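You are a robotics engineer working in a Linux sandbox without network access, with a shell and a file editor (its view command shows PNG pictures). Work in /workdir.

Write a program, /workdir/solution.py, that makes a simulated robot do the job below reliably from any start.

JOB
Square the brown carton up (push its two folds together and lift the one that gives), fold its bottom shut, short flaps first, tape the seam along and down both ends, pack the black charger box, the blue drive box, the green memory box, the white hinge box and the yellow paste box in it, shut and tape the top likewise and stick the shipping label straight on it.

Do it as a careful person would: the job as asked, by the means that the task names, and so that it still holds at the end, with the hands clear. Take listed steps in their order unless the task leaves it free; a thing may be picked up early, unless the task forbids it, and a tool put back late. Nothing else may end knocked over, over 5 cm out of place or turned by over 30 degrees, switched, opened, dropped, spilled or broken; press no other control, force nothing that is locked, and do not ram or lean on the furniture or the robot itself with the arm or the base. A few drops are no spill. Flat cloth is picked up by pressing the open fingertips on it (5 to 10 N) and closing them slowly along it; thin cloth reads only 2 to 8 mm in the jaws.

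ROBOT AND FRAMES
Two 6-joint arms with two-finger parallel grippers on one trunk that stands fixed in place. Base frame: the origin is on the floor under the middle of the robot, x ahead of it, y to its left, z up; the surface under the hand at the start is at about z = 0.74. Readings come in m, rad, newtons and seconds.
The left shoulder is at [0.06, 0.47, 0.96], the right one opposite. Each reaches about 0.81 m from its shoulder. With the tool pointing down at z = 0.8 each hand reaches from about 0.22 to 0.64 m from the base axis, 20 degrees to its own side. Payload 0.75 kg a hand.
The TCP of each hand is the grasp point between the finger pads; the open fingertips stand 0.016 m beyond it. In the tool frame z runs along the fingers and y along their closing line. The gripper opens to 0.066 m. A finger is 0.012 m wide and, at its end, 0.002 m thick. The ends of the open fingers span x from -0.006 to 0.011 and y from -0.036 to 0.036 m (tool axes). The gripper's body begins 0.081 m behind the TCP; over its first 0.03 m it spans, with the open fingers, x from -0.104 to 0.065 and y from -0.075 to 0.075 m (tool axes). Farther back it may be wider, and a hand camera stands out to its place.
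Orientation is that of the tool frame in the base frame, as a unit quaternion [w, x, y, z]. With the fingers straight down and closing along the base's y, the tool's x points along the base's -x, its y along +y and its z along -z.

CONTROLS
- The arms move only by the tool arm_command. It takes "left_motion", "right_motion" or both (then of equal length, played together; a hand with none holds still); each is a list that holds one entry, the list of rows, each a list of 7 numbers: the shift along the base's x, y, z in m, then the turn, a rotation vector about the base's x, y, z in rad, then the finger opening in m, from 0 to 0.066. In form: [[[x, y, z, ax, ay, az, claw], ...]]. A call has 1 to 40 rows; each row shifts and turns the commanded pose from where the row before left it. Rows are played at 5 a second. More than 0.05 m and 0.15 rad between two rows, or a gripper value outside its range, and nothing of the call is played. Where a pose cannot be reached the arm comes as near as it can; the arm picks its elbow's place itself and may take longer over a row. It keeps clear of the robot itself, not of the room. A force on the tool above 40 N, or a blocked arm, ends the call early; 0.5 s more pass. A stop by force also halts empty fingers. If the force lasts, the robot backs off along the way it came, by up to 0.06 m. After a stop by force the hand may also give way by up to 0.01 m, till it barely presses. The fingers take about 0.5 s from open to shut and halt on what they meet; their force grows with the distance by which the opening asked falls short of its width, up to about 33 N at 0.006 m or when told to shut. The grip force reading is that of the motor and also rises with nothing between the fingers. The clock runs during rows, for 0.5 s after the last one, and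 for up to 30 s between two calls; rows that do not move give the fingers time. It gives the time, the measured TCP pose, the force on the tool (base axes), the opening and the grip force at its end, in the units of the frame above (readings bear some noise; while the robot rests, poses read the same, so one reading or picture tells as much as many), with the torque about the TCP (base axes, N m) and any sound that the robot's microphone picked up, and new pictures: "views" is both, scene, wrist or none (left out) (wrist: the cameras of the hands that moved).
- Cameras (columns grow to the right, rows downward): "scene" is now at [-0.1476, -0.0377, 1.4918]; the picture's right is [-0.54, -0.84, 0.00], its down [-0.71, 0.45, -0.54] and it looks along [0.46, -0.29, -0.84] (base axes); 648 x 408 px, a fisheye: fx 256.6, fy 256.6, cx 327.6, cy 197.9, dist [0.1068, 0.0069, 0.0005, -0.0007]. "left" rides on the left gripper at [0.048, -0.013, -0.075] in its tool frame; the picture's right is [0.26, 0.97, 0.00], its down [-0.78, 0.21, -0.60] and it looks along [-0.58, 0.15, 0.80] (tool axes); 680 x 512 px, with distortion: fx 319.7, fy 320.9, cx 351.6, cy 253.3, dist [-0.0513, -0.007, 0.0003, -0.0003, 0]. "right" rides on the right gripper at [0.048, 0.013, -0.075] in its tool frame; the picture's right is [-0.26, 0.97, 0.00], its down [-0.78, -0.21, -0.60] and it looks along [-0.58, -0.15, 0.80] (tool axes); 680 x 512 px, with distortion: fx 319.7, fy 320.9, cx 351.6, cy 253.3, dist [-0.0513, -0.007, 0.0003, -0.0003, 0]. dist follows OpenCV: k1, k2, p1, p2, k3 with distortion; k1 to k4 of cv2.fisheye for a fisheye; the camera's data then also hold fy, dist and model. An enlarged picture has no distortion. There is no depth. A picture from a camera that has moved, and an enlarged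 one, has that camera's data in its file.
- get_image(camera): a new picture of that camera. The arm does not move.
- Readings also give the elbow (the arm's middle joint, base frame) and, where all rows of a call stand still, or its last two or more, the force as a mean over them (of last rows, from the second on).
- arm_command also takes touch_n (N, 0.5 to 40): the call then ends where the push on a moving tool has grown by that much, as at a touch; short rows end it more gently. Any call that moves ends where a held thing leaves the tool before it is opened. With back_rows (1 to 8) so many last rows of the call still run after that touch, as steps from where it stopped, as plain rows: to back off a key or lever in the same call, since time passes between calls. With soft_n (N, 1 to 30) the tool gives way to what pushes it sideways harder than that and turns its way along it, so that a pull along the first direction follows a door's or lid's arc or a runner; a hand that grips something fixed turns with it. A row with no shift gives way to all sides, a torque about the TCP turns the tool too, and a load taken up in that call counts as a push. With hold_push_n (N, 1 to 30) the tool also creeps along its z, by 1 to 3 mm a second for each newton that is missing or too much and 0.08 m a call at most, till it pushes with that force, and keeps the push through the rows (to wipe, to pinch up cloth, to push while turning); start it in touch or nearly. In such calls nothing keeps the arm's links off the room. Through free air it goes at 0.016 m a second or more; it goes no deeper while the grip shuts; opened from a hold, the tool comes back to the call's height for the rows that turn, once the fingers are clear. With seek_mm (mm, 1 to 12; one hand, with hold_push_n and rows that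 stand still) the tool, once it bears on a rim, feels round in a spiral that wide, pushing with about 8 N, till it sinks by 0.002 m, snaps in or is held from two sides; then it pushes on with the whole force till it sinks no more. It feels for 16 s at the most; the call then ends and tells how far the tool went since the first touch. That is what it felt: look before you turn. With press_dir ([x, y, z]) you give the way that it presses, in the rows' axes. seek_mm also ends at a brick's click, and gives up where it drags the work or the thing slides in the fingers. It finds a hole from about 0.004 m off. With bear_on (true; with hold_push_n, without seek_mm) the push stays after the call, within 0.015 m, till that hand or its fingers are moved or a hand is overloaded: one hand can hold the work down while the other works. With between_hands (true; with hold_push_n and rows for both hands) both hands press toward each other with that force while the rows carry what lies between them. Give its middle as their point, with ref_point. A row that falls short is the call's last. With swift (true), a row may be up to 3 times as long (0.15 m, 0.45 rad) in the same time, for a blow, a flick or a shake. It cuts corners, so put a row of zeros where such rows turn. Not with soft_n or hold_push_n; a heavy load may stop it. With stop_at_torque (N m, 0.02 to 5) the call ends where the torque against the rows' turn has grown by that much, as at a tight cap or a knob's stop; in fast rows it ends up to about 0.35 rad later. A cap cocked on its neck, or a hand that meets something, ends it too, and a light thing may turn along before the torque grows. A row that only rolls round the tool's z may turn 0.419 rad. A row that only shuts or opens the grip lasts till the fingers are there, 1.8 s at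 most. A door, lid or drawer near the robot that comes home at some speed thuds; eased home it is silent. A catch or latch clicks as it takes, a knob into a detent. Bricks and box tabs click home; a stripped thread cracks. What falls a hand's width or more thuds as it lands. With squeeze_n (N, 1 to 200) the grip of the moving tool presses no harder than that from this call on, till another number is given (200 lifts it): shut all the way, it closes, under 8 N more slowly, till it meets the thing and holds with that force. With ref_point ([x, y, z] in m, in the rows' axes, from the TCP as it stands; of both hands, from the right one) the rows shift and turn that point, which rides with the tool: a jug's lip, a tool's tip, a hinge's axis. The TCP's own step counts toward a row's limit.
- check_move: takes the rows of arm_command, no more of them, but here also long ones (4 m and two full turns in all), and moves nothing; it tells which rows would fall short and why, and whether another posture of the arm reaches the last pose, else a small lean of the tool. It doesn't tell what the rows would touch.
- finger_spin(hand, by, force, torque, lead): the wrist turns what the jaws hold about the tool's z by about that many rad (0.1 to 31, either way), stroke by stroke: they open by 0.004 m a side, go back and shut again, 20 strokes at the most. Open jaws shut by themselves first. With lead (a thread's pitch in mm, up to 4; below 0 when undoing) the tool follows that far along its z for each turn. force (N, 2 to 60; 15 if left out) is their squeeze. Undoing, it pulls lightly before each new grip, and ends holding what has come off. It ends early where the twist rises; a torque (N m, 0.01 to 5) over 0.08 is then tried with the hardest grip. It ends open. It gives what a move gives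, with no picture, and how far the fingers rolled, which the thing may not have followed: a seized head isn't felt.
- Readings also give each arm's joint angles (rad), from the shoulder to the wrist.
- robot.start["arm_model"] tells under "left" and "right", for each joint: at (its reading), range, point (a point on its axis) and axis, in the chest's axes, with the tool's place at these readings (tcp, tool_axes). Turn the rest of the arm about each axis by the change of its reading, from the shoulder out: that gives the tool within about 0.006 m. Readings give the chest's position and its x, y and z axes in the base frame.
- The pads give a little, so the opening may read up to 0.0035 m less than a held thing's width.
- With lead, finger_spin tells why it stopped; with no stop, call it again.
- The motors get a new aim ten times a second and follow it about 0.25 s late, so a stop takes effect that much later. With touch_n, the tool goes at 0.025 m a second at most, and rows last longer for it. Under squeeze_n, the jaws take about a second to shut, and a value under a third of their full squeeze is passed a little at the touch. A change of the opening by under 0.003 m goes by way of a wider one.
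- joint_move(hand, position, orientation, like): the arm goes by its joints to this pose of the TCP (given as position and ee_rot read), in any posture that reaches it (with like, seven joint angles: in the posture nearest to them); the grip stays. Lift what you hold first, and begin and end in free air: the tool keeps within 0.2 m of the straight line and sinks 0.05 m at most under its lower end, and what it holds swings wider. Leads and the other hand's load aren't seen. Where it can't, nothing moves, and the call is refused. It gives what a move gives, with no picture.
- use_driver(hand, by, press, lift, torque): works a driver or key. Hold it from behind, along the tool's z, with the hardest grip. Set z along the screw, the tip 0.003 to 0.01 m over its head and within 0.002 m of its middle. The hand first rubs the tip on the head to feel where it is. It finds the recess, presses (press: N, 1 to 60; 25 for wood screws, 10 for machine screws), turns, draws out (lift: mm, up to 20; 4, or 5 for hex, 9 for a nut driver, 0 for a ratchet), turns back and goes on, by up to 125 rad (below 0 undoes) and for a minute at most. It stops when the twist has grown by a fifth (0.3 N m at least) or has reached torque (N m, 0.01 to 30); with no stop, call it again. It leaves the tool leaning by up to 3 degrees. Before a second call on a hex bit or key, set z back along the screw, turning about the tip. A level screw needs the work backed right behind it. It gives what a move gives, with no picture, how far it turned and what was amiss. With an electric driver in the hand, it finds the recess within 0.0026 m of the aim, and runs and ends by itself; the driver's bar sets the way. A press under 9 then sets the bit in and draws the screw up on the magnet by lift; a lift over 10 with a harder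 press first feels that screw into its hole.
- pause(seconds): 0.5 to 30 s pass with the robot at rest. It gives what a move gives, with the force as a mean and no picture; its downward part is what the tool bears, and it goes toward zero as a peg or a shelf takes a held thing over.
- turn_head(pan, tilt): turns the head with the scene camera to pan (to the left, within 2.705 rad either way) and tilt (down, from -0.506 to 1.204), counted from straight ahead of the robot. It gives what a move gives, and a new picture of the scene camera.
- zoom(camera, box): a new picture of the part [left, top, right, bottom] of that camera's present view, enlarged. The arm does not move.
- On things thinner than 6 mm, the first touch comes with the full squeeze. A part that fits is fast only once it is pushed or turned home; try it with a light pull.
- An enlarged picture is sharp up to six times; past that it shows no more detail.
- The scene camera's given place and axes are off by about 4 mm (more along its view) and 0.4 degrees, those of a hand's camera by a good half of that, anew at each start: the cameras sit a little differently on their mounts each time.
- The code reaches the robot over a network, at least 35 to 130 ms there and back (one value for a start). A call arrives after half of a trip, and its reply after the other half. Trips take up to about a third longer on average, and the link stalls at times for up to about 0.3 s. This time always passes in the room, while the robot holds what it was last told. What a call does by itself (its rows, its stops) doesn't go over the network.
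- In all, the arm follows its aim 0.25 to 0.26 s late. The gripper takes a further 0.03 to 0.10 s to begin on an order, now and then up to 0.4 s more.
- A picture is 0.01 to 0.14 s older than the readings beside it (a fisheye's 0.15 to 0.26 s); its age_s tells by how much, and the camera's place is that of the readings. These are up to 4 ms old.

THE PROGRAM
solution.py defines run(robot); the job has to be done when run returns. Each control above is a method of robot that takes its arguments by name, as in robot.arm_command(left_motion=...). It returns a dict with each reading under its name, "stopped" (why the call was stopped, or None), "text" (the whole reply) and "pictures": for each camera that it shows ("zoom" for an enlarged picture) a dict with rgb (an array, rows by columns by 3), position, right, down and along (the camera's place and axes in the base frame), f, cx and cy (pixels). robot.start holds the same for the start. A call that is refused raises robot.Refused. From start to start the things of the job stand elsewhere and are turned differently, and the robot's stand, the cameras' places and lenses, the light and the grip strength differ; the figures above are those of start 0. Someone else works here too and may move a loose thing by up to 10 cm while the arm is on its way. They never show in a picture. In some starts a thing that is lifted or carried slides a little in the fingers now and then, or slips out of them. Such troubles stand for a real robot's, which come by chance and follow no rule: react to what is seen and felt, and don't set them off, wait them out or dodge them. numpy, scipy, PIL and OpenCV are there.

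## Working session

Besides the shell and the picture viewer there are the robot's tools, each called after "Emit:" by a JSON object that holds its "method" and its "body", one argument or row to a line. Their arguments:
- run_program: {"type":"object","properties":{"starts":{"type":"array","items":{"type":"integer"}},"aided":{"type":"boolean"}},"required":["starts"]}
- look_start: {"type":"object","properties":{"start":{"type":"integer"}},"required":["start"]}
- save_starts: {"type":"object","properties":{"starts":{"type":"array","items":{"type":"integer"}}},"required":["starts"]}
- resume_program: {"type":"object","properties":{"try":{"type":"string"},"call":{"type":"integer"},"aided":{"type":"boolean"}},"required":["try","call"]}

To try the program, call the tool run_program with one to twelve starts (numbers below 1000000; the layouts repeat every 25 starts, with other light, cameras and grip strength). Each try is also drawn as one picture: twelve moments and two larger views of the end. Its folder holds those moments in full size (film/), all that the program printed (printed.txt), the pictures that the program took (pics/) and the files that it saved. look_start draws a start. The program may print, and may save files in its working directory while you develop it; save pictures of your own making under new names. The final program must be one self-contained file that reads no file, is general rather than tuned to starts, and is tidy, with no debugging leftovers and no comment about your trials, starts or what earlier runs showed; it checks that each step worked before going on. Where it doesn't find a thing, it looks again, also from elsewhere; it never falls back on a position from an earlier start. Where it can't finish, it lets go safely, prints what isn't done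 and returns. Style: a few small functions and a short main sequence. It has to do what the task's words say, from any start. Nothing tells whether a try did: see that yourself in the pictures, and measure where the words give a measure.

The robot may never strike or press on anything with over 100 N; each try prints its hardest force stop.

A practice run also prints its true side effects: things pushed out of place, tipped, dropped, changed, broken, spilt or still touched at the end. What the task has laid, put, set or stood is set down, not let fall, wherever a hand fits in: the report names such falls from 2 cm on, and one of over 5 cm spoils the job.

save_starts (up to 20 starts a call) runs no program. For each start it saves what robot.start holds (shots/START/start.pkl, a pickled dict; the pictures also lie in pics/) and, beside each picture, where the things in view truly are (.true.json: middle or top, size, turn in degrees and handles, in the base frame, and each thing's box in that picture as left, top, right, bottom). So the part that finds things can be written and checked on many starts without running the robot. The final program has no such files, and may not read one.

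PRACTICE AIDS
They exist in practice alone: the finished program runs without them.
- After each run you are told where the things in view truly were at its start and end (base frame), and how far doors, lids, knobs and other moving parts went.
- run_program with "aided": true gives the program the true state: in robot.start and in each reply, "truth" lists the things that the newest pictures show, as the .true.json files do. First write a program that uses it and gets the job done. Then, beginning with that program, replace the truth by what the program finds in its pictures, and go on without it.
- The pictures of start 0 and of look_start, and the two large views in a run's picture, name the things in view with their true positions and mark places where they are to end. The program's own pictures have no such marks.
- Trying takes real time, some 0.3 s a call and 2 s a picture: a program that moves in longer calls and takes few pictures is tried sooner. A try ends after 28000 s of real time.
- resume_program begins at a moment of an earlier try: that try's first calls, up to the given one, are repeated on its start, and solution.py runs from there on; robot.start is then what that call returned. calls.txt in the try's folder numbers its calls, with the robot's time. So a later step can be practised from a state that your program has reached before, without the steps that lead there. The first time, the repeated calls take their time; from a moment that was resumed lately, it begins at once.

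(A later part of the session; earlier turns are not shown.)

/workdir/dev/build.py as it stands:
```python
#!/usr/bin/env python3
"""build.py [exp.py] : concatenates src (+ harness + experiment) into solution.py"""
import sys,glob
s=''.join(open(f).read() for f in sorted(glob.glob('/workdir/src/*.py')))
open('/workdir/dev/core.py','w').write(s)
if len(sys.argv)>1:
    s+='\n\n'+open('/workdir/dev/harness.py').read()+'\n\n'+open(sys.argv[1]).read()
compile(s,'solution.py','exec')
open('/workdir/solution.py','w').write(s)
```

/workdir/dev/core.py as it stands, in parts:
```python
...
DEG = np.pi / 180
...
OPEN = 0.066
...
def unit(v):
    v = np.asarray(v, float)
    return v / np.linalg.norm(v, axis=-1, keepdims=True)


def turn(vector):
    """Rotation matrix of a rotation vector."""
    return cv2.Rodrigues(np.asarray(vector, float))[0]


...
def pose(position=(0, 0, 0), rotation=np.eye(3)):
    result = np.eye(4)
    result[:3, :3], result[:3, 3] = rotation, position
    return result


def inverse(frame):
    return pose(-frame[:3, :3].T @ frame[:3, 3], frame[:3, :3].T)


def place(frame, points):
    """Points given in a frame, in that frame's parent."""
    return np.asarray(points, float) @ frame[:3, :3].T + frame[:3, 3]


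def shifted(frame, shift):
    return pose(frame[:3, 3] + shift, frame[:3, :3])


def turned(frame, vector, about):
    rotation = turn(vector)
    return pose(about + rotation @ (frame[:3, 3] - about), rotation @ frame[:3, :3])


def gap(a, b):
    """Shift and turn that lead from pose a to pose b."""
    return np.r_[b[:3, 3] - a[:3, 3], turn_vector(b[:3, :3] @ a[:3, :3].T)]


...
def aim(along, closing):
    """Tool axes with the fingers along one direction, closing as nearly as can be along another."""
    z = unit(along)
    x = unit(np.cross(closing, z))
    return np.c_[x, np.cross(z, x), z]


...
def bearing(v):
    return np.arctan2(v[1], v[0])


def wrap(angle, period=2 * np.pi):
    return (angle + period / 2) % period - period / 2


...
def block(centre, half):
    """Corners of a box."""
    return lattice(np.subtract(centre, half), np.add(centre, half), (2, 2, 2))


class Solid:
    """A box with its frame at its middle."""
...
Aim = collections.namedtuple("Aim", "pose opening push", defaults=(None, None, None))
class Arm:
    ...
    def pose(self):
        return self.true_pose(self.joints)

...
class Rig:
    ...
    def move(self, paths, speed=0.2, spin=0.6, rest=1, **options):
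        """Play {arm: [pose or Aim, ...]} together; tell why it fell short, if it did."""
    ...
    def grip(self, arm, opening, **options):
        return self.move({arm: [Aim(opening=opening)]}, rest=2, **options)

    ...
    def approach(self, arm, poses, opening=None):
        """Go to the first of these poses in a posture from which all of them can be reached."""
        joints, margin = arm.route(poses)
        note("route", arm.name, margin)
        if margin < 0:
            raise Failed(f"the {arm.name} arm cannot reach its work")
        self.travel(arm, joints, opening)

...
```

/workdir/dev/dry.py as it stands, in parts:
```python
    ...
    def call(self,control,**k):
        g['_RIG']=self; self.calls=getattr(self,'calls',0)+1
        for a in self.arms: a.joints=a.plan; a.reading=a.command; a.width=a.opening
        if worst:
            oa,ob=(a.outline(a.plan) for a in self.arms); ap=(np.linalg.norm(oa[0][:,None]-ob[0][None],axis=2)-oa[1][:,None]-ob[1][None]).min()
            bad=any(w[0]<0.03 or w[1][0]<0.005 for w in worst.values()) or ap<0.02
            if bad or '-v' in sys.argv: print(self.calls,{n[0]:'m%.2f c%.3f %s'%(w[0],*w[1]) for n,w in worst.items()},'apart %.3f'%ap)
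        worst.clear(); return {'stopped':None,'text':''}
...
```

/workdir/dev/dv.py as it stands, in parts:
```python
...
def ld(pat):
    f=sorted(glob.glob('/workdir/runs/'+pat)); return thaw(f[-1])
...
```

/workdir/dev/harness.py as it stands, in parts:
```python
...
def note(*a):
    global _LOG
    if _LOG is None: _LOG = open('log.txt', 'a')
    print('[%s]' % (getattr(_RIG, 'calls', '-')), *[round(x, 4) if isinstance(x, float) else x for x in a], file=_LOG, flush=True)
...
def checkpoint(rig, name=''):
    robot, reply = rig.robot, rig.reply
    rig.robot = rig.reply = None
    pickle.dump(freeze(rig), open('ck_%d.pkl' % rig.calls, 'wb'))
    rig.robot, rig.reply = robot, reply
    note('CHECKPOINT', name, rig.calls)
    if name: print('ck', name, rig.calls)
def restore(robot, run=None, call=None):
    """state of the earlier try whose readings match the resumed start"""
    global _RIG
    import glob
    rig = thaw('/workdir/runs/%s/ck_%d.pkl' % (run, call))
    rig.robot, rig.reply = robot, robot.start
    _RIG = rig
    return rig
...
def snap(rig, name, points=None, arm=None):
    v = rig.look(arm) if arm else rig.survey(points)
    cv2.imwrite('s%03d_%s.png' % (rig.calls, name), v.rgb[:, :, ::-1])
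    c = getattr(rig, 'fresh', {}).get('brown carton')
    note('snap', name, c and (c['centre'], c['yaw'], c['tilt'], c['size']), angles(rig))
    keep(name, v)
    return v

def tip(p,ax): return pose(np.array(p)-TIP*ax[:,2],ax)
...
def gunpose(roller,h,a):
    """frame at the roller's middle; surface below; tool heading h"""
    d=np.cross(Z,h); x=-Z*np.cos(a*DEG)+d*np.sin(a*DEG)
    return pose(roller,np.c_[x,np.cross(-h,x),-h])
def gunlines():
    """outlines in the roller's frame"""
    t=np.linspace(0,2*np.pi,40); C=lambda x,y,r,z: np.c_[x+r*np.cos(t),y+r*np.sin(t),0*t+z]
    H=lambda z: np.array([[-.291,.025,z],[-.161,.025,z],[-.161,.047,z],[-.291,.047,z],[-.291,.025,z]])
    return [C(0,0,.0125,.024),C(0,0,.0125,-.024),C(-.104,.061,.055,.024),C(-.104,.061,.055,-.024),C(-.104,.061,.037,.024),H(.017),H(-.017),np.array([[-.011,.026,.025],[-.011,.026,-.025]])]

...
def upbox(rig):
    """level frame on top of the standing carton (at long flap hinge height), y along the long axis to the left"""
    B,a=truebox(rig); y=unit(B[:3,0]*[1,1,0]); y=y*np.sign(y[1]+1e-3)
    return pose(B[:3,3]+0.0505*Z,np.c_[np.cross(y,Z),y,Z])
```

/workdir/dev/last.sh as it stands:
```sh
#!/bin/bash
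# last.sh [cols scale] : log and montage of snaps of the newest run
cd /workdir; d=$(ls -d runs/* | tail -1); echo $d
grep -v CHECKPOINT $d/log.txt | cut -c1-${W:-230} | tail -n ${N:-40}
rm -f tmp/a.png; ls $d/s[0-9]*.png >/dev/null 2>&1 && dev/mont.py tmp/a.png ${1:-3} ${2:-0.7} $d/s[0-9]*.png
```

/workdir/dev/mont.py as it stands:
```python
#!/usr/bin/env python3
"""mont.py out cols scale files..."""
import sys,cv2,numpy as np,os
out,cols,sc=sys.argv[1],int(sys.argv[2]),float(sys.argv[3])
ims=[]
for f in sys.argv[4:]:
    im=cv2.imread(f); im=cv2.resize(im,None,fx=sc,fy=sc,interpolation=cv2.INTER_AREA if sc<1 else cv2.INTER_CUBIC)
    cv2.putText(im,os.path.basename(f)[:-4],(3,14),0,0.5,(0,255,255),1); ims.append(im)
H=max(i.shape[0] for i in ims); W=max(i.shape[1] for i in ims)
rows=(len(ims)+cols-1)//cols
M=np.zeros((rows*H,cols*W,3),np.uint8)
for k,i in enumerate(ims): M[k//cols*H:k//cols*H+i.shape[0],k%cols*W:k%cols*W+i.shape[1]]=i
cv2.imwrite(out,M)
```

```bash
cd /workdir; W=200 dev/last.sh 4 0.55
```

```text
runs/037_start19
[94] box [ 0.433 -0.095  0.881] [ 0.02  1.   -0.  ] [-0. -0. -1.] 89.8
[95] t222  L p[0.433 0.071 1.048] e[ 1  0 -2] r0.3 F[ 4 -3  0] w39.9  R p[ 0.429 -0.266  1.051] e[0 0 1] r0.3 F[ 0  1 -2] w40.0  
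[96] snap a ([0.341, -0.092, 0.881], -91.0, 90, [0.24, 0.101, 0.004]) {'lbf': 74, 'rbf': 76, 'lw': 89, 'rw': 89, 'bbf': 0, 'fbf': 0, 'bw': 90, 'ltf': 0, 'rtf': 0, 'ftf': 0}
[96] route left 0.0938
[96] way left 0 0.0264 0.025 [0.528 0.322 1.484 0.962 0.992 1.765]
[97] t231  L p[0.436 0.078 1.02 ] e[ 0 -1 -3] r0.1 F[1 0 0] w39.9 [0.5 0.3 1.5 1.  1.  1.8] 
[97] route right 0.0399
[97] way right 0 0.0335 0.025 [0.107 0.082 1.824 1.008 1.262 1.441]
[98] t236  R p[ 0.613 -0.403  1.095] e[ 0 -1  0] r0.5 F[0 1 1] w40.0 [ 0.1  0.1  1.8 -0.6  0.   1.6] 
[99] t241  R p[ 0.421 -0.27   1.024] e[ 0 -1 -1] r0.2 F[1 0 0] w40.0 [0.1 0.1 1.8 1.  1.3 1.4] 
[100] t245  L p[ 0.438 -0.023  0.899] e[4 3 0] r0.5 F[-5  5  1] w39.9 [0.8 0.9 0.8 0.3 1.2 2.4] R p[ 0.434 -0.168  0.9  ] e[ 3 -3  0] r0.6 F[-3  0  2] w40.0 [0.5 0.4 1.6 0.4 0.9 2. ] 
[101] snap b ([0.341, -0.092, 0.881], -91.0, 90, [0.24, 0.101, 0.004]) {'lbf': 129, 'rbf': 128, 'lw': 89, 'rw': 89, 'bw': 90, 'rtf': 0, 'ltf': 0, 'bbf': 0, 'fbf': 0, 'ftf': 0}
[102] t246  L p[ 0.439 -0.014  0.896] e[5 2 0] r0.7 F[-6  4  1] w39.9  R p[ 0.435 -0.177  0.895] e[ 3 -2  0] r0.7 F[-5 -1  1] w40.0  
[103] snap c ([0.341, -0.092, 0.881], -91.0, 90, [0.24, 0.101, 0.004]) {'rbf': 137, 'lbf': 138, 'lw': 89, 'rw': 89, 'bw': 90, 'rtf': 0, 'ltf': 0, 'bbf': 0, 'fbf': 0, 'ftf': 0}
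[104] t255  L p[ 0.439 -0.014  0.896] e[5 2 0] r0.8 F[-4  3  1] w39.9 [0.8 0.9 0.6 0.2 1.4 2.4] R p[ 0.435 -0.176  0.896] e[ 4 -2  0] r0.7 F[-3 -1  1] w40.0 [0.6 0.4 1.6 0.3 1.  2.1] {'seconds': 8}
[105] t259  L p[0.434 0.032 1.002] e[-2  0 -2] r0.4 F[ 5 -4  0] w39.9  R p[ 0.431 -0.223  1.004] e[0 0 1] r0.6 F[5 2 0] w40.0  
[106] snap d ([0.341, -0.092, 0.881], -91.0, 90, [0.24, 0.101, 0.004]) {'rbf': 83, 'lbf': 84, 'lw': 89, 'rw': 89, 'bbf': 0, 'fbf': 0, 'bw': 90, 'ltf': 0, 'rtf': 0, 'ftf': 0}
```

```bash
cd /workdir
for r in 019 022; do sed -n '/^def run(/,$p' runs/${r}_start19/solution.py; done; grep -h "gun\|hold" runs/02[0-2]_start19/log.txt | cut -c1-220 | head
```

```text
def run(robot):
    rig=restore(robot,'007_start19',43); L,R=rig.arms
    G=pose([0.454,-0.466,TABLE],turn(Z*10*DEG))
    ax=aim(-Z,-G[:3,1]); T=tip(place(G,[-0.062,-0.020,0.002]),ax)
    ROLLER=pose(place(G,[0.134,-0.056,0.025]),G[:3,:3])
    swing(rig,R,shifted(T,0.12*Z),[0,0.2,1.7,0,1.2,3.0])
    rig.move({R:[(shifted(T,0.05*Z),0.045),T]},speed=0.1,rest=2); settle(rig,R,T,1)
    rig.grip(R,0)
    rig.hold=inverse(ROLLER)@R.pose
    snap(rig,'grip',block(T[:3,3]+[0.06,0,0.03],[0.12,0.1,0.05]))
    rig.move({R:[shifted(R.goal,0.2*Z)]},speed=0.1,rest=3)
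    snap(rig,'lift',block(R.pose[:3,3]+[0.06,0,0.0],[0.14,0.1,0.05]))
    checkpoint(rig,'lifted')
    h=heading(35*DEG); p=np.array([0.52,-0.2,0.83])
    swing(rig,R,gunpose(p,h,-30)@rig.hold,[0.6,-0.3,2.2,0,-0.8,0])
    rig.move({L:[(tip([0.42,0.05,0.85],aim([0.3,-0.5,-1],Y)),0),tip([0.42,0.05,0.735],aim([0.3,-0.5,-1],Y))]},rest=2)
    snap(rig,'up',block(p+[0,0,0.1],[0.1,0.12,0.12]))
    checkpoint(rig,'up')
def run(robot):
    rig=restore(robot,'021_start19',59); L,R=rig.arms
    for a in rig.arms: a.read(robot.start)
    rig.accept(L,R); rig.calls=75
    h=heading(35*DEG); d=np.cross(Z,h); p=np.array([0.48,-0.14,0.77])
    rig.grip(L,OPEN)
    V=block(p,[0.06,0.06,0.04])
    gunsnap(rig,'a',V); gunsnap(rig,'b',V,L)
    rig.move({R:[shifted(R.goal,0.06*Z)]},speed=0.05)
    gunsnap(rig,'c',block(p,[0.09,0.09,0.08])); gunsnap(rig,'d',V,L)
[54] gun ([0.504, -0.177, 0.974], -58.0, 87, [[0.47, -0.125, 1.046]]) ['red tape gun']
[57] gun ([0.508, -0.174, 0.912], -54.0, 89, [[0.471, -0.123, 0.983]]) ['red tape gun']
[59] gun ([0.441, -0.082, 0.912], -56.0, 89, [[0.404, -0.03, 0.983]]) ['red tape gun']
[61] gun ([0.434, -0.082, 0.924], -61.0, 86, [[0.401, -0.027, 0.995]]) ['red tape gun']
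[59] gun ([0.485, -0.146, 0.938], -57.0, 88, [[0.45, -0.095, 1.01]]) ['red tape gun']
[62] gun ([0.493, -0.142, 0.91], -54.0, 89, [[0.453, -0.088, 0.978]]) ['red tape gun']
[65] gun ([0.475, -0.125, 0.907], -54.0, 90, [[0.433, -0.066, 0.968]]) ['red tape gun']
[69] gun ([0.561, -0.249, 0.868], 125.0, 90, [[0.577, -0.272, 0.959]]) ['red tape gun']
[72] gun ([0.534, -0.21, 0.861], 126.0, 90, [[0.554, -0.237, 0.95]]) ['red tape gun']
[75] gun ([0.524, -0.212, 0.898], 131.0, 87, [[0.546, -0.235, 0.987]]) ['red tape gun']
```

```bash
cd /workdir; cat > dev/e.py <<'EOF'
def run(robot):
    rig=restore(robot,'037_start19',106); L,R=rig.arms
    U=upbox(rig); W=U[:3,:3]
    rig.world['carton']=Solid(U@pose([0,0,-0.05]),[0.0935,0.1235,0.141])
    def flap(arm,phi,r,f,off=0):
        s=arm.side; n=-s*X   # outward side of this hand's flap
        a=phi*DEG; along=-n*np.sin(a)+Z*np.cos(a); out=n*np.cos(a)+Z*np.sin(a)
        ax=aim(unit([0,-s,-1])-n*np.interp(phi,[0,90],[0.45,0.2]),s*X)
        return Aim(U@tip(0.09*n+s*np.interp(phi,[45,90],[0.005,0.025])*Y+r*along+(0.0035+0.002+off)*out,ax),None,W@(-f*out))
    rig.move({arm:[shifted(arm.goal,[0,arm.side*0.04,0.06])] for arm in rig.arms})
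    box=block([0.44,-0.1,0.88],[0.12,0.2,0.14])
    for arm in rig.arms:
        rig.approach(arm,[flap(arm,0,0.09,0,0.025).pose]+[flap(arm,p,0.07,0).pose for p in (0,30,60,90)],0.0)
    rig.move({arm:[flap(arm,0,0.072,0,0.008)] for arm in rig.arms})
    rig.move({arm:[flap(arm,p,0.07,f) for p,f in ((0,0),(15,1.5),(30,3),(45,4))] for arm in rig.arms},speed=0.05,rest=2)
    snap(rig,'b',box)
    rig.move({arm:[flap(arm,p,0.068,f) for p,f in ((60,5),(75,6),(92,7))] for arm in rig.arms},speed=0.05,rest=2)
    snap(rig,'c',box); checkpoint(rig,'long90')
    rig.call('pause',seconds=10)
    rig.move({arm:[flap(arm,p,0.07,f,o) for p,f,o in ((75,3,0),(60,1,0),(45,0,0),(30,0,0.01))] for arm in rig.arms},speed=0.08,rest=2)
    snap(rig,'d',box); checkpoint(rig,'long')
EOF
dev/build.py dev/e.py; dev/dry.py -v
```

```text
box [ 0.433 -0.094  0.881] [ 0.01  1.   -0.  ] [-0. -0. -1.] 89.5
107 {'l': 'm0.83 c0.182 trunk', 'r': 'm0.80 c0.197 trunk'} apart 0.302
route left 0.281
way left 6 0.006 0.004 [ 1.163  0.32   1.457 -0.21   0.5    0.002]
108 {'l': 'm0.82 c0.185 trunk'} apart 0.184
route right -0.877Traceback (most recent call last):
  File "/workdir/dev/dry.py", line 27, in <module>
    patch(g); g['run'](types.SimpleNamespace(start={})); print('dry ok')
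              ~~~~~~~~^^^^^^^^^^^^^^^^^^^^^^^^^^^^^^^^^
  File "solution.py", line 719, in run
    rig.approach(arm,[flap(arm,0,0.09,0,0.025).pose]+[flap(arm,p,0.07,0).pose for p in (0,30,60,90)],0.0)
    ~~~~~~~~~~~~^^^^^^^^^^^^^^^^^^^^^^^^^^^^^^^^^^^^^^^^^^^^^^^^^^^^^^^^^^^^^^^^^^^^^^^^^^^^^^^^^^^^^^^^^
  File "solution.py", line 413, in approach
    raise Failed(f"the {arm.name} arm cannot reach its work")
sol.Failed: the right arm cannot reach its work
```

```bash
cd /workdir; sed -i 's/unit(\[0,-s,-1\])-n\*np.interp(phi,\[0,90\],\[0.45,0.2\])/unit([0,-s,-np.interp(phi,[0,90],[0.45,1])])-n*np.interp(phi,[0,90],[0.3,0.1])/; s/flap(arm,0,0.09,0,0.025)/flap(arm,0,0.085,0,0.018)/' dev/e.py; dev/build.py dev/e.py; dev/dry.py -v
```

```text
box [ 0.433 -0.094  0.881] [ 0.01  1.   -0.  ] [-0. -0. -1.] 89.5
107 {'l': 'm0.83 c0.182 trunk', 'r': 'm0.80 c0.197 trunk'} apart 0.302
route left -0.021Traceback (most recent call last):
  File "/workdir/dev/dry.py", line 27, in <module>
    patch(g); g['run'](types.SimpleNamespace(start={})); print('dry ok')
              ~~~~~~~~^^^^^^^^^^^^^^^^^^^^^^^^^^^^^^^^^
  File "solution.py", line 719, in run
    rig.approach(arm,[flap(arm,0,0.085,0,0.018).pose]+[flap(arm,p,0.07,0).pose for p in (0,30,60,90)],0.0)
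    ~~~~~~~~~~~~^^^^^^^^^^^^^^^^^^^^^^^^^^^^^^^^^^^^^^^^^^^^^^^^^^^^^^^^^^^^^^^^^^^^^^^^^^^^^^^^^^^^^^^^^^
  File "solution.py", line 413, in approach
    raise Failed(f"the {arm.name} arm cannot reach its work")
sol.Failed: the left arm cannot reach its work
```

```bash
cd /workdir; sed -i 's/\[0.45,1\]/[0.45 if s<0 else 0.85,1]/' dev/e.py; dev/build.py dev/e.py; dev/dry.py -v
```

```text
box [ 0.433 -0.094  0.881] [ 0.01  1.   -0.  ] [-0. -0. -1.] 89.5
107 {'l': 'm0.83 c0.182 trunk', 'r': 'm0.80 c0.197 trunk'} apart 0.302
route left 0.277
way left 1 -0.001 -0.004 [ 1.078  0.319  1.494  0.254  0.417 -0.437]
108 {'l': 'm0.82 c0.185 trunk'} apart 0.181
route right 0.068
way right 0 0.007 0.004 [ 0.298  0.917  0.613 -1.895 -1.551  1.783]
109 {'r': 'm0.10 c0.133 trunk'} apart 0.217
110 {'l': 'm0.84 c0.184 trunk', 'r': 'm0.28 c0.140 trunk'} apart 0.199
111 {'l': 'm0.72 c0.172 trunk', 'r': 'm0.31 c0.144 trunk'} apart 0.084
112 {'l': 'm0.63 c0.164 trunk', 'r': 'm0.56 c0.172 trunk'} apart 0.045
114 {'l': 'm0.64 c0.165 trunk', 'r': 'm0.43 c0.161 trunk'} apart 0.133
dry ok
```

Emit:
{"method": "resume_program", "body": {
  "try": "037_start19",
  "call": 106,
  "aided": true
}}

```text
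start 19: the program ran to its end; ended at 295 s after 11 calls; force stops 0; side effects: none; picture: runs/038_start19/film.png
truly, at the start (base frame, m): brown carton middle [0.46, -0.025, 0.742], turned -90.0 degrees; black charger box middle [0.313, 0.214, 0.758], turned -87.0 degrees; brown carton inside top [0.415, -0.025, 0.833], turned -90.0 degrees; blue drive box middle [0.425, 0.274, 0.751], turned 50.0 degrees; green memory box middle [0.642, 0.118, 0.749], turned -72.0 degrees; white hinge box middle [0.668, -0.095, 0.754], turned 164.0 degrees; yellow paste box middle [0.648, -0.287, 0.751], turned -82.0 degrees; shipping label middle [0.558, 0.25, 0.815], turned -90.0 degrees; brown carton back bottom flap middle [0.364, -0.205, 0.752], turned to 0.0 degrees (shut 90.0, open 0.0); label feeder middle [0.581, 0.25, 0.777], turned -90.0 degrees; brown carton back wall middle [0.46, -0.205, 0.752], turned to 178.0 degrees (shut 90.0, open 0.0); brown carton front bottom flap middle [0.364, -0.025, 0.742], turned to 0.0 degrees (shut 90.0, open 0.0); brown carton left bottom flap middle [0.368, 0.005, 0.749], turned to 0.0 degrees (shut 90.0, open 0.0); lithium cell middle [0.396, 0.393, 0.755], turned 90.0 degrees; lithium cell middle [0.434, 0.393, 0.755], turned -90.0 degrees; brown carton left wall middle [0.46, 0.005, 0.749], turned to 2.0 degrees (shut 90.0, open 0.0)
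truly, at the end (base frame, m): brown carton middle [0.339, -0.098, 0.881], turned -96.0 degrees; black charger box middle [0.313, 0.214, 0.758], turned -87.0 degrees; brown carton inside top [0.431, -0.108, 0.926], turned -96.0 degrees; blue drive box middle [0.425, 0.274, 0.751], turned 50.0 degrees; green memory box middle [0.642, 0.118, 0.749], turned -72.0 degrees; yellow paste box middle [0.648, -0.287, 0.751], turned -82.0 degrees; shipping label middle [0.558, 0.25, 0.815], turned -90.0 degrees; brown carton back bottom flap middle [0.486, -0.115, 0.96], turned to 53.2 degrees (shut 90.0, open 0.0); brown carton front bottom flap middle [0.376, -0.102, 0.96], turned to 53.1 degrees (shut 90.0, open 0.0); brown carton left bottom flap middle [0.438, -0.032, 0.93], turned to 87.9 degrees (shut 90.0, open 0.0); brown carton back wall middle [0.522, -0.118, 0.881], turned to 90.4 degrees (shut 90.0, open 0.0); brown carton right bottom flap middle [0.423, -0.184, 0.93], turned to 88.0 degrees (shut 90.0, open 0.0); brown carton left wall middle [0.443, 0.013, 0.881], turned to 89.5 degrees (shut 90.0, open 0.0); brown carton right wall middle [0.418, -0.229, 0.881], turned to 89.6 degrees (shut 90.0, open 0.0); brown carton front top flap middle [0.34, -0.098, 0.785], turned to 1.2 degrees (shut 90.0, open 0.0); brown carton left top flap middle [0.443, 0.013, 0.789], turned to -0.0 degrees (shut 90.0, open 0.0)
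truly, parts that move: brown carton back bottom flap turns from 90 (shut) to 0 (open) degrees: 0 at the start, 0 to 90.3 on the way, 53.2 at the end; brown carton back wall turns from 90 (shut) to 0 (open) degrees: 178 at the start, 90.1 to 178 on the way, 90.4 at the end; brown carton front bottom flap turns from 90 (shut) to 0 (open) degrees: 0 at the start, 0 to 90.3 on the way, 53.1 at the end; brown carton left bottom flap turns from 90 (shut) to 0 (open) degrees: 0 at the start, 0 to 138.1 on the way, 87.9 at the end; brown carton left wall turns from 90 (shut) to 0 (open) degrees: 2 at the start, 2 to 89.9 on the way, 89.5 at the end; brown carton right bottom flap turns from 90 (shut) to 0 (open) degrees: 76.6 at the start, 76.6 to 137.9 on the way, 88 at the end; brown carton right wall turns from 90 (shut) to 0 (open) degrees: 89.5 at the start, 87.8 to 89.9 on the way, 89.6 at the end; brown carton front top flap turns from 90 (shut) to 0 (open) degrees: 0.7 at the start, 0.7 to 2.5 on the way, 1.2 at the end
ck long90 114
ck long 117
```

```bash
cd /workdir; W=200 dev/last.sh 4 0.6
```

```text
runs/038_start19
[106] box [ 0.433 -0.094  0.881] [ 0.01  1.   -0.  ] [-0. -0. -1.] 89.5
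[107] t260  L p[0.434 0.073 1.062] e[-2  1 -1] r0.4 F[ 0 -1 -2] w39.9  R p[ 0.43  -0.26   1.063] e[0 2 0] r0.2 F[ 0  1 -2] w40.0  
[107] route left 0.2767
[107] way left 1 -0.0012 -0.0042 [ 1.078  0.319  1.494  0.254  0.417 -0.437]
[108] t267  L p[ 0.314 -0.076  1.026] e[-1  0  0] r0.2 F[1 0 1] w0.1 [ 1.1  0.3  1.5  0.3  0.4 -0.4] 
[108] route right 0.0675
[108] way right 0 0.0071 0.0041 [ 0.298  0.917  0.613 -1.895 -1.551  1.783]
[109] t275  R p[ 0.56  -0.111  1.022] e[ 1  1 -1] r0.2 F[-8 -3 -1] w0.0 [ 0.3  0.9  0.6 -1.9 -1.6  1.8] 
[110] t276  L p[ 0.324 -0.075  1.014] e[0 0 0] r0.1 F[0 0 2] w0.1  R p[ 0.54  -0.112  1.011] e[0 2 1] r0.1 F[ 9  3 -1] w0.0  
[111] t279  L p[ 0.361 -0.091  1.004] e[-25 -14   9] r2.5 F[-13   6   7] w0.1  R p[ 0.499 -0.13   1.001] e[ 19 -18   7] r3.2 F[15 -1  5] w0.0  
[112] snap b ([0.341, -0.102, 0.881], -95.0, 90, [0.24, 0.101, 0.004]) {'bbf': 25, 'fbf': 26, 'lbf': 84, 'rbf': 84, 'bw': 90, 'lw': 89, 'rw': 89, 'ftf': 1, 'rtf': 0, 'ltf': 0}
[113] t281  L p[ 0.402 -0.063  0.948] e[-7 -6  2] r0.6 F[ 0 -3  5] w0.1  R p[ 0.456 -0.128  0.949] e[0 2 3] r0.6 F[4 3 6] w0.0  
[114] snap c ([0.338, -0.095, 0.881], -96.0, 90, [0.24, 0.101, 0.004]) {'bbf': 90, 'lbf': 89, 'fbf': 88, 'rbf': 89, 'bw': 92, 'lw': 87, 'rw': 87, 'ltf': 0, 'ftf': 2}
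[115] t292  L p[ 0.407 -0.058  0.946] e[-3 -1  0] r0.3 F[0 0 7] w0.1 [ 0.8  0.6  1.3  0.7  0.7 -1. ] R p[ 0.455 -0.128  0.949] e[-1  2  3] r0.5 F[4 4 4] w0.0 [ 0.4  0.4  1.5 -2.2 -1.1  1.6] {'seconds'
[116] t295  L p[ 0.359 -0.076  1.008] e[-1  0 -2] r0.3 F[ 3 -5 -1] w0.1  R p[ 0.503 -0.113  1.008] e[-2  0  0] r0.3 F[-5 -2  0] w0.0  
[117] snap d ([0.339, -0.098, 0.881], -96.0, 90, [0.24, 0.101, 0.004]) {'bbf': 53, 'fbf': 53, 'lbf': 87, 'bw': 90, 'rbf': 88, 'lw': 89, 'rw': 89, 'ftf': 1, 'ltf': 0, 'rtf': 0}
```

View /workdir/tmp/a.png

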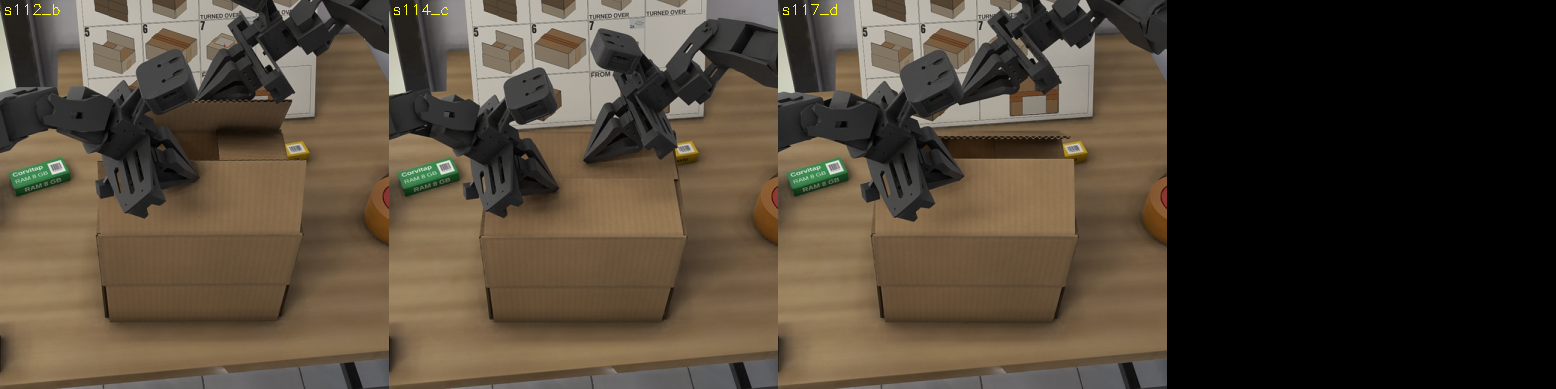

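```bash
cd /workdir
cat >> dev/harness.py <<'EOF'
def truegun(rig,guess):
    """frame at the roller's middle from truth; guess = its rough pose"""
    g=getattr(rig,'fresh',{}).get('red tape gun')
    if not g: note('no gun truth'); return guess
    c=np.array(g['centre']); h=np.array(g['handles'][0])-c
    def res(v):
        M=turn(v)@guess[:3,:3]; w=np.hypot(*M[:2,0])
        return np.r_[(M@[-0.087,-0.016,-0.001]-h)/0.001,(np.arccos(M[2,2])/DEG-g['tilt'])/0.5,w*wrap(bearing(M[:,0])-g['yaw']*DEG)/DEG/0.5,v/0.2]
    s=optimize.least_squares(res,np.zeros(3)); M=turn(s.x)@guess[:3,:3]
    out=pose(c+M@[0.139,-0.052,0],M); note('truegun',gap(guess,out)[:3]*1000,gap(guess,out)[3:]/DEG,s.fun[:5]); return out
EOF
cat > dev/e.py <<'EOF'
def run(robot):
    rig=restore(robot,'038_start19',117); L,R=rig.arms
    U=upbox(rig); W=U[:3,:3]
    rig.world['carton']=Solid(U@pose([0,0,-0.065]),[0.0935,0.1235,0.126])
    rig.move({arm:[shifted(arm.goal,[0,arm.side*0.04,0.03])] for arm in rig.arms})
    G=rig.G; T=tip(place(G,[-0.062,-0.020,0.002]),aim(-Z,-G[:3,1]))
    rig.approach(R,[shifted(T,0.1*Z),T,shifted(T,0.2*Z)],0.045)
    rig.move({R:[T]},speed=0.1,rest=2); rig.grip(R,0)
    R.load=(4.5,np.array([0.05,0,0.06]))
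    rig.move({R:[shifted(T,0.22*Z)]},speed=0.1,rest=3)
    ROLLER=pose(place(G,[0.139,-0.052,0.029]),G[:3,:3])
    hold=inverse(turned(ROLLER,G[:3,1]*46*DEG,T[:3,3]))@T
    snap(rig,'lift',block(R.pose[:3,3]+[0.06,0,-0.04],[0.14,0.1,0.1]))
    hold=inverse(truegun(rig,R.pose@inverse(hold)))@R.pose
    R.carried=place(inverse(hold),np.vstack(gunlines())[::3])
    d=U[:3,1]; h=np.cross(d,Z)
    at=lambda y,z,a: gunpose(place(U,[0,y,z]),h,a)@hold
    rig.approach(R,[at(-0.18,0,0),at(-0.14,-0.05,10),at(-0.14,0.02,0),at(0.0,0.016,-20)])
    ax=aim([0,-1,-1.3],X); lp=lambda z,f:Aim(U@tip([0,0.04,z],ax),OPEN,-f*Z)
    rig.approach(L,[lp(0.08,0).pose,lp(0,0).pose],OPEN)
    rig.move({L:[lp(0.05,0),lp(0.03,6),lp(0.007,12)]},speed=0.05,rest=2)
    snap(rig,'up',block(place(U,[0,-0.08,0.05]),[0.1,0.18,0.14]))
    hold=inverse(truegun(rig,R.pose@inverse(hold)))@R.pose; note(hold); rig.hold=hold; upbox(rig)
    checkpoint(rig,'ready')
EOF
dev/build.py dev/e.py; dev/dry.py -v
```

```text
box [ 0.43  -0.108  0.881] [ 0.1    0.995 -0.   ] [-0. -0. -1.] 89.567
118 {'l': 'm0.83 c0.183 trunk', 'r': 'm0.34 c0.164 trunk'} apart 0.157
route right 0.091
way right 0 0.027 0.021 [-0.1    0.144  2.099  0.08   0.909  2.939]
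119 {'r': 'm0.12 c0.043 roll'} apart 0.374
120 {'r': 'm0.12 c-0.006 roll'} apart 0.398
121 {'r': 'm0.12 c-0.010 handle'} apart 0.398
122 {'r': 'm0.12 c-0.010 handle'} apart 0.369
no gun truth
route right -0.571Traceback (most recent call last):
  File "/workdir/dev/dry.py", line 27, in <module>
    patch(g); g['run'](types.SimpleNamespace(start={})); print('dry ok')
              ~~~~~~~~^^^^^^^^^^^^^^^^^^^^^^^^^^^^^^^^^
  File "solution.py", line 734, in run
    rig.approach(R,[at(-0.18,0,0),at(-0.14,-0.05,10),at(-0.14,0.02,0),at(0.0,0.016,-20)])
    ~~~~~~~~~~~~^^^^^^^^^^^^^^^^^^^^^^^^^^^^^^^^^^^^^^^^^^^^^^^^^^^^^^^^^^^^^^^^^^^^^^^^^
  File "solution.py", line 413, in approach
    raise Failed(f"the {arm.name} arm cannot reach its work")
sol.Failed: the right arm cannot reach its work
```

```bash
cd /workdir; sed -i 's/^    rig.approach(R,\[at(-0.18,0,0)/    note(hold,*[R.posture(p,PARKED) for p in [at(-0.18,0,0),at(-0.14,-0.05,10),at(-0.14,0.02,0),at(0.0,0.016,-20)]])\n&/' dev/e.py; dev/build.py dev/e.py; dev/dry.py -v 2>&1 | sed -n '9,16p'
```

```text
no gun truth
[[ 0.695 -0.     0.719 -0.201]
 [ 0.    -1.     0.     0.032]
 [ 0.719 -0.    -0.695 -0.011]
 [ 0.     0.     0.     1.   ]] (array([ 0.616, -0.284,  1.808, -0.484,  1.042,  0.928]), np.float64(0.18609348911537532)) (array([ 0.561, -0.314,  2.038, -0.438,  0.741,  1.064]), np.float64(0.23897266429358482)) (array([ 0.713, -0.187,  1.647, -0.514,  1.149,  0.98 ]), np.float64(0.15231118444915864)) (array([ 1.051,  0.815,  0.196, -0.808,  1.872,  0.682]), np.float64(-0.011694222786612807))
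route right -0.571
Traceback (most recent call last):
  File "/workdir/dev/dry.py", line 27, in <module>
```

```bash
cd /workdir; sed -i '/note(hold,\*/d; s/at(0.0,0.016,-20)/at(-0.04,0.016,5)/' dev/e.py; dev/build.py dev/e.py; dev/dry.py -v 2>&1 | sed -n '9,26p'
```

```text
no gun truth
route right 0.28
way right 2 0.024 0.012 [ 0.616 -0.284  1.808 -0.484  1.042  0.928]
123 {'r': 'm0.19 c0.024 roll'} apart 0.186
route left -0.091
Traceback (most recent call last):
  File "/workdir/dev/dry.py", line 27, in <module>
    patch(g); g['run'](types.SimpleNamespace(start={})); print('dry ok')
              ~~~~~~~~^^^^^^^^^^^^^^^^^^^^^^^^^^^^^^^^^
  File "solution.py", line 736, in run
    rig.approach(L,[lp(0.08,0).pose,lp(0,0).pose],OPEN)
    ~~~~~~~~~~~~^^^^^^^^^^^^^^^^^^^^^^^^^^^^^^^^^^^^^^^
  File "solution.py", line 413, in approach
    raise Failed(f"the {arm.name} arm cannot reach its work")
sol.Failed: the left arm cannot reach its work
```

```bash
cd /workdir; sed -i 's/aim(\[0,-1,-1.3\],X)/aim([0,-1,-1.0],X)/; s/U@tip(\[0,0.04,z\],ax)/U@tip([0,0.06,z],ax)/' dev/e.py; dev/build.py dev/e.py; dev/dry.py -v 2>&1 | sed -n '12,26p'
```

```text
123 {'r': 'm0.19 c0.024 roll'} apart 0.186
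route left 0.294
way left 0 0.013 0.01 [ 0.721  0.672  0.863  0.733  1.139 -1.025]
124 {'l': 'm0.38 c0.157 trunk'} apart 0.196
125 {'l': 'm0.43 c0.155 trunk'} apart 0.216
no gun truth
[[ 0.695 -0.     0.719 -0.201]
 [ 0.    -1.    -0.     0.032]
 [ 0.719 -0.    -0.695 -0.011]
 [ 0.     0.     0.     1.   ]]
box [ 0.43  -0.108  0.881] [ 0.1    0.995 -0.   ] [-0. -0. -1.] 89.567
dry ok
```

Emit:
{"method": "resume_program", "body": {
  "try": "038_start19",
  "call": 117,
  "aided": true
}}

```text
start 19: the program ran to its end; ended at 321 s after 10 calls; force stops 0; side effects: sp carton back bottom is still touched; sp carton front bottom is still touched; sp gun is still touched; picture: runs/039_start19/film.png
truly, at the start (base frame, m): brown carton middle [0.46, -0.025, 0.742], turned -90.0 degrees; black charger box middle [0.313, 0.214, 0.758], turned -87.0 degrees; brown carton inside top [0.415, -0.025, 0.833], turned -90.0 degrees; blue drive box middle [0.425, 0.274, 0.751], turned 50.0 degrees; green memory box middle [0.642, 0.118, 0.749], turned -72.0 degrees; white hinge box middle [0.668, -0.095, 0.754], turned 164.0 degrees; yellow paste box middle [0.648, -0.287, 0.751], turned -82.0 degrees; shipping label middle [0.558, 0.25, 0.815], turned -90.0 degrees; brown carton back bottom flap middle [0.364, -0.205, 0.752], turned to 0.0 degrees (shut 90.0, open 0.0); label feeder middle [0.581, 0.25, 0.777], turned -90.0 degrees; brown carton back wall middle [0.46, -0.205, 0.752], turned to 178.0 degrees (shut 90.0, open 0.0); brown carton front bottom flap middle [0.364, -0.025, 0.742], turned to 0.0 degrees (shut 90.0, open 0.0); brown carton left bottom flap middle [0.368, 0.005, 0.749], turned to 0.0 degrees (shut 90.0, open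 0.0); lithium cell middle [0.396, 0.393, 0.755], turned 90.0 degrees; lithium cell middle [0.434, 0.393, 0.755], turned -90.0 degrees; brown carton left wall middle [0.46, 0.005, 0.749], turned to 2.0 degrees (shut 90.0, open 0.0)
truly, at the end (base frame, m): brown carton middle [0.338, -0.099, 0.881], turned -96.0 degrees; black charger box middle [0.313, 0.214, 0.758], turned -87.0 degrees; brown carton inside top [0.429, -0.108, 0.926], turned -96.0 degrees; blue drive box middle [0.425, 0.274, 0.751], turned 50.0 degrees; green memory box middle [0.642, 0.118, 0.749], turned -72.0 degrees; white hinge box middle [0.668, -0.095, 0.754], turned 164.0 degrees; yellow paste box middle [0.648, -0.287, 0.751], turned -82.0 degrees; shipping label middle [0.558, 0.25, 0.815], turned -90.0 degrees; brown carton left bottom flap middle [0.437, -0.033, 0.929], turned to 89.5 degrees (shut 90.0, open 0.0); brown carton back bottom flap middle [0.476, -0.113, 0.936], turned to 85.0 degrees (shut 90.0, open 0.0); brown carton left wall middle [0.442, 0.013, 0.881], turned to 89.8 degrees (shut 90.0, open 0.0); red tape gun middle [0.416, -0.328, 1.071], turned -5.0 degrees; brown carton front bottom flap middle [0.383, -0.103, 0.935], turned to 85.9 degrees (shut 90.0, open 0.0); brown carton back wall middle [0.521, -0.118, 0.881], turned to 90.2 degrees (shut 90.0, open 0.0); brown carton right bottom flap middle [0.422, -0.184, 0.929], turned to 89.5 degrees (shut 90.0, open 0.0); brown carton left top flap middle [0.442, 0.013, 0.789], turned to -0.0 degrees (shut 90.0, open 0.0)
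truly, parts that move: brown carton back bottom flap turns from 90 (shut) to 0 (open) degrees: 0 at the start, 0 to 90.3 on the way, 85 at the end; brown carton back wall turns from 90 (shut) to 0 (open) degrees: 178 at the start, 90.1 to 178 on the way, 90.2 at the end; brown carton front bottom flap turns from 90 (shut) to 0 (open) degrees: 0 at the start, 0 to 90.3 on the way, 85.9 at the end; brown carton left bottom flap turns from 90 (shut) to 0 (open) degrees: 0 at the start, 0 to 90 on the way, 89.5 at the end; brown carton left wall turns from 90 (shut) to 0 (open) degrees: 2 at the start, 2 to 89.9 on the way, 89.8 at the end; brown carton right bottom flap turns from 90 (shut) to 0 (open) degrees: 83.6 at the start, 83.6 to 90 on the way, 89.5 at the end; brown carton right wall turns from 90 (shut) to 0 (open) degrees: 89.5 at the start, 87.8 to 89.9 on the way, 89.8 at the end; brown carton right top flap turns from 90 (shut) to 0 (open) degrees: 0 at the start, 0 to 0 on the way, 0 at the end
ck ready 127
```

```bash
cd /workdir; W=200 dev/last.sh 4 0.9
```

```text
runs/039_start19
[117] box [ 0.43  -0.108  0.881] [ 0.1    0.995 -0.   ] [-0. -0. -1.] 89.5667
[118] t296  L p[ 0.36  -0.036  1.038] e[-1  0 -2] r0.5 F[ 2 -5  0] w0.0  R p[ 0.505 -0.154  1.038] e[ 0 -2 -1] r0.4 F[7 3 0] w0.0  
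[118] route right 0.091
[118] way right 0 0.0274 0.0206 [-0.1    0.144  2.099  0.08   0.909  2.939]
[119] t303  R p[ 0.389 -0.495  0.858] e[1 1 0] r0.5 F[ 4  0 -1] w44.7 [-0.1  0.1  2.1  0.1  0.9  2.9] 
[120] t305  R p[ 0.395 -0.497  0.758] e[-2 -1  0] r0.4 F[0 0 2] w44.7  
[121] t307  R p[ 0.395 -0.497  0.758] e[-2 -1  0] r0.5 F[1 0 5] w21.5  
[122] t310  R p[ 0.395 -0.498  0.977] e[-1 -2 -1] r0.8 F[ 0  0 -8] w21.5  
[123] snap lift ([0.337, -0.099, 0.881], -96.0, 90, [0.24, 0.101, 0.004]) {'fbf': 53, 'lbf': 87, 'bbf': 53, 'lw': 89, 'rbf': 87, 'bw': 90, 'rw': 89, 'ftf': 1}
[123] truegun [6.992 3.16  5.781] [-4.977  0.036  5.122] [ 3.463  1.866 -4.891  0.436  0.183]
[123] route right 0.2811
[123] way right 2 0.0298 0.0175 [ 0.63  -0.22   1.738 -0.533  1.133  1.047]
[124] t317  R p[ 0.428 -0.32   1.131] e[ 0  1 -3] r0.4 F[-2 -2 -7] w21.5 [ 0.6 -0.2  1.7 -0.5  1.1  1.1] 
[124] route left 0.294
[124] way left 0 0.0132 0.0102 [ 0.721  0.672  0.863  0.733  1.139 -1.025]
[125] t318  L p[ 0.436 -0.037  1.023] e[-1  0  0] r0.3 F[-6  5 -1] w66.1  
[126] t321  L p[ 0.436 -0.037  0.951] e[-1  0  1] r0.2 F[ 1 -2  9] w66.0  
[127] snap up ([0.338, -0.099, 0.881], -96.0, 90, [0.24, 0.101, 0.004]) {'lbf': 89, 'bbf': 85, 'lw': 89, 'fbf': 85, 'bw': 90, 'rbf': 89, 'ltf': 0, 'btf': 0}
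[127] truegun [11.234  7.176  2.019] [-0.487 -1.046  0.412] [-0.041 -1.12  -6.977  0.013  0.119]
[127] [[ 0.67  -0.004  0.743 -0.199]
 [-0.1   -0.991  0.085  0.042]
 [ 0.736 -0.131 -0.664 -0.012]
 [ 0.     0.     0.     1.   ]]
[127] box [ 0.429 -0.109  0.881] [ 0.1    0.995 -0.   ] [-0. -0. -1.] 89.8
```

View /workdir/tmp/a.png

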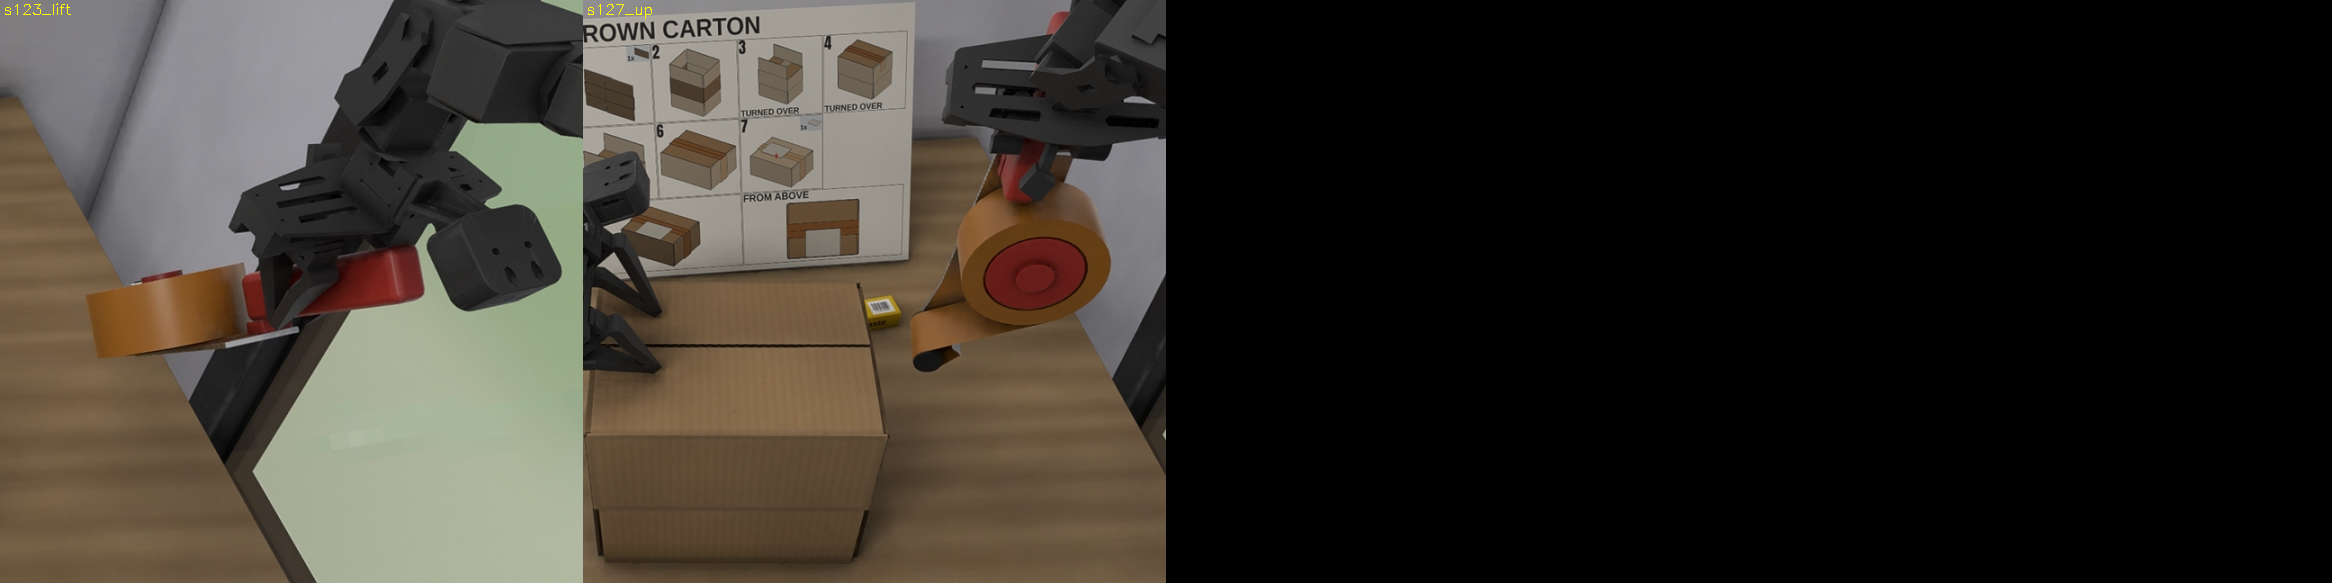

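```bash
cd /workdir
python3 - <<'EOF'
import sys; sys.path.insert(0,'dev')
from dv import *
for p in ('030_start19/ck_35.pkl','030_start1/ck_35.pkl','039_start19/ck_127.pkl'):
    r=ld(p); g=r.truth['red tape gun']; print(g); print(turn(-Z*g['yaw']*DEG)@(np.array(g['handles'][0])-g['centre']))
print([k for k in r.truth])
EOF
```

```text
{'name': 'red tape gun', 'centre': [0.454, -0.466, 0.769], 'size': [0.307, 0.125, 0.058], 'yaw': 10.0, 'tilt': 0, 'foot_top_z': [0.74, 0.798], 'handles': [[0.365, -0.499, 0.769]]}
[-0.093 -0.017  0.   ]
{'name': 'red tape gun', 'centre': [0.404, -0.716, 0.769], 'size': [0.307, 0.125, 0.058], 'yaw': 10.0, 'tilt': 0, 'foot_top_z': [0.74, 0.798], 'handles': [[0.315, -0.749, 0.769]]}
[-0.093 -0.017  0.   ]
{'name': 'red tape gun', 'centre': [0.416, -0.328, 1.071], 'size': [0.307, 0.125, 0.058], 'yaw': -5.0, 'tilt': 91, 'foot_top_z': [0.917, 1.226], 'handles': [[0.417, -0.311, 1.165]]}
[-0.     0.017  0.094]
['brown carton', 'black charger box', 'brown carton inside', 'blue drive box', 'green memory box', 'white hinge box', 'yellow paste box', 'shipping label', 'brown carton back bottom flap', 'label feeder', 'brown carton back wall', 'brown carton front bottom flap', 'brown carton left bottom flap', 'lithium cell', 'brown carton left wall', 'cell cradle', 'brown carton right bottom flap', 'brown carton back top flap', 'brown carton front top flap', 'brown carton left top flap', 'red tape gun', 'brown carton right wall', 'brown carton right top flap']
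```

```bash
cd /workdir; sed -i 's/M@\[-0.087,-0.016,-0.001\]/M@[-0.093,-0.017,0]/' dev/harness.py
cat > dev/e.py <<'EOF'
def run(robot):
    rig=restore(robot,'039_start19',127); L,R=rig.arms
    U=upbox(rig); W=U[:3,:3]
    hold=inverse(truegun(rig,R.pose@inverse(rig.hold)))@R.pose; note(hold); rig.hold=hold
    d=U[:3,1]; h=np.cross(d,Z)
    at=lambda y,z,a,fy=0,fz=0: Aim(gunpose(place(U,[0,y,z]),h,a)@hold,None,fy*d-fz*Z)
    V=block(place(U,[0,-0.1,0.0]),[0.06,0.09,0.07])
    rig.move({L:[Aim(shifted(L.goal,-0.004*Z),None,-15*Z)]})
    rig.move({R:[at(-0.16,-0.045,10),at(-0.14,-0.045,10)]},speed=0.06,rest=2)
    rig.move({R:[at(-0.134,-0.045,10,3)]},speed=0.02,rest=3)
    snap(rig,'a',V); truegun(rig,R.pose@inverse(hold)); upbox(rig)
    rig.move({R:[at(-0.134,0.0,10,3)]},speed=0.03,rest=2)
    snap(rig,'b',V); truegun(rig,R.pose@inverse(hold)); upbox(rig)
    rig.move({R:[at(-0.131,0.012,10,2,2),at(-0.12,0.016,5,2,5),at(-0.04,0.016,5,2,8)]},speed=0.03,rest=2)
    snap(rig,'c',V); truegun(rig,R.pose@inverse(hold)); upbox(rig)
    checkpoint(rig,'top')
EOF
dev/build.py dev/e.py; dev/dry.py
```

```text
dry ok
```

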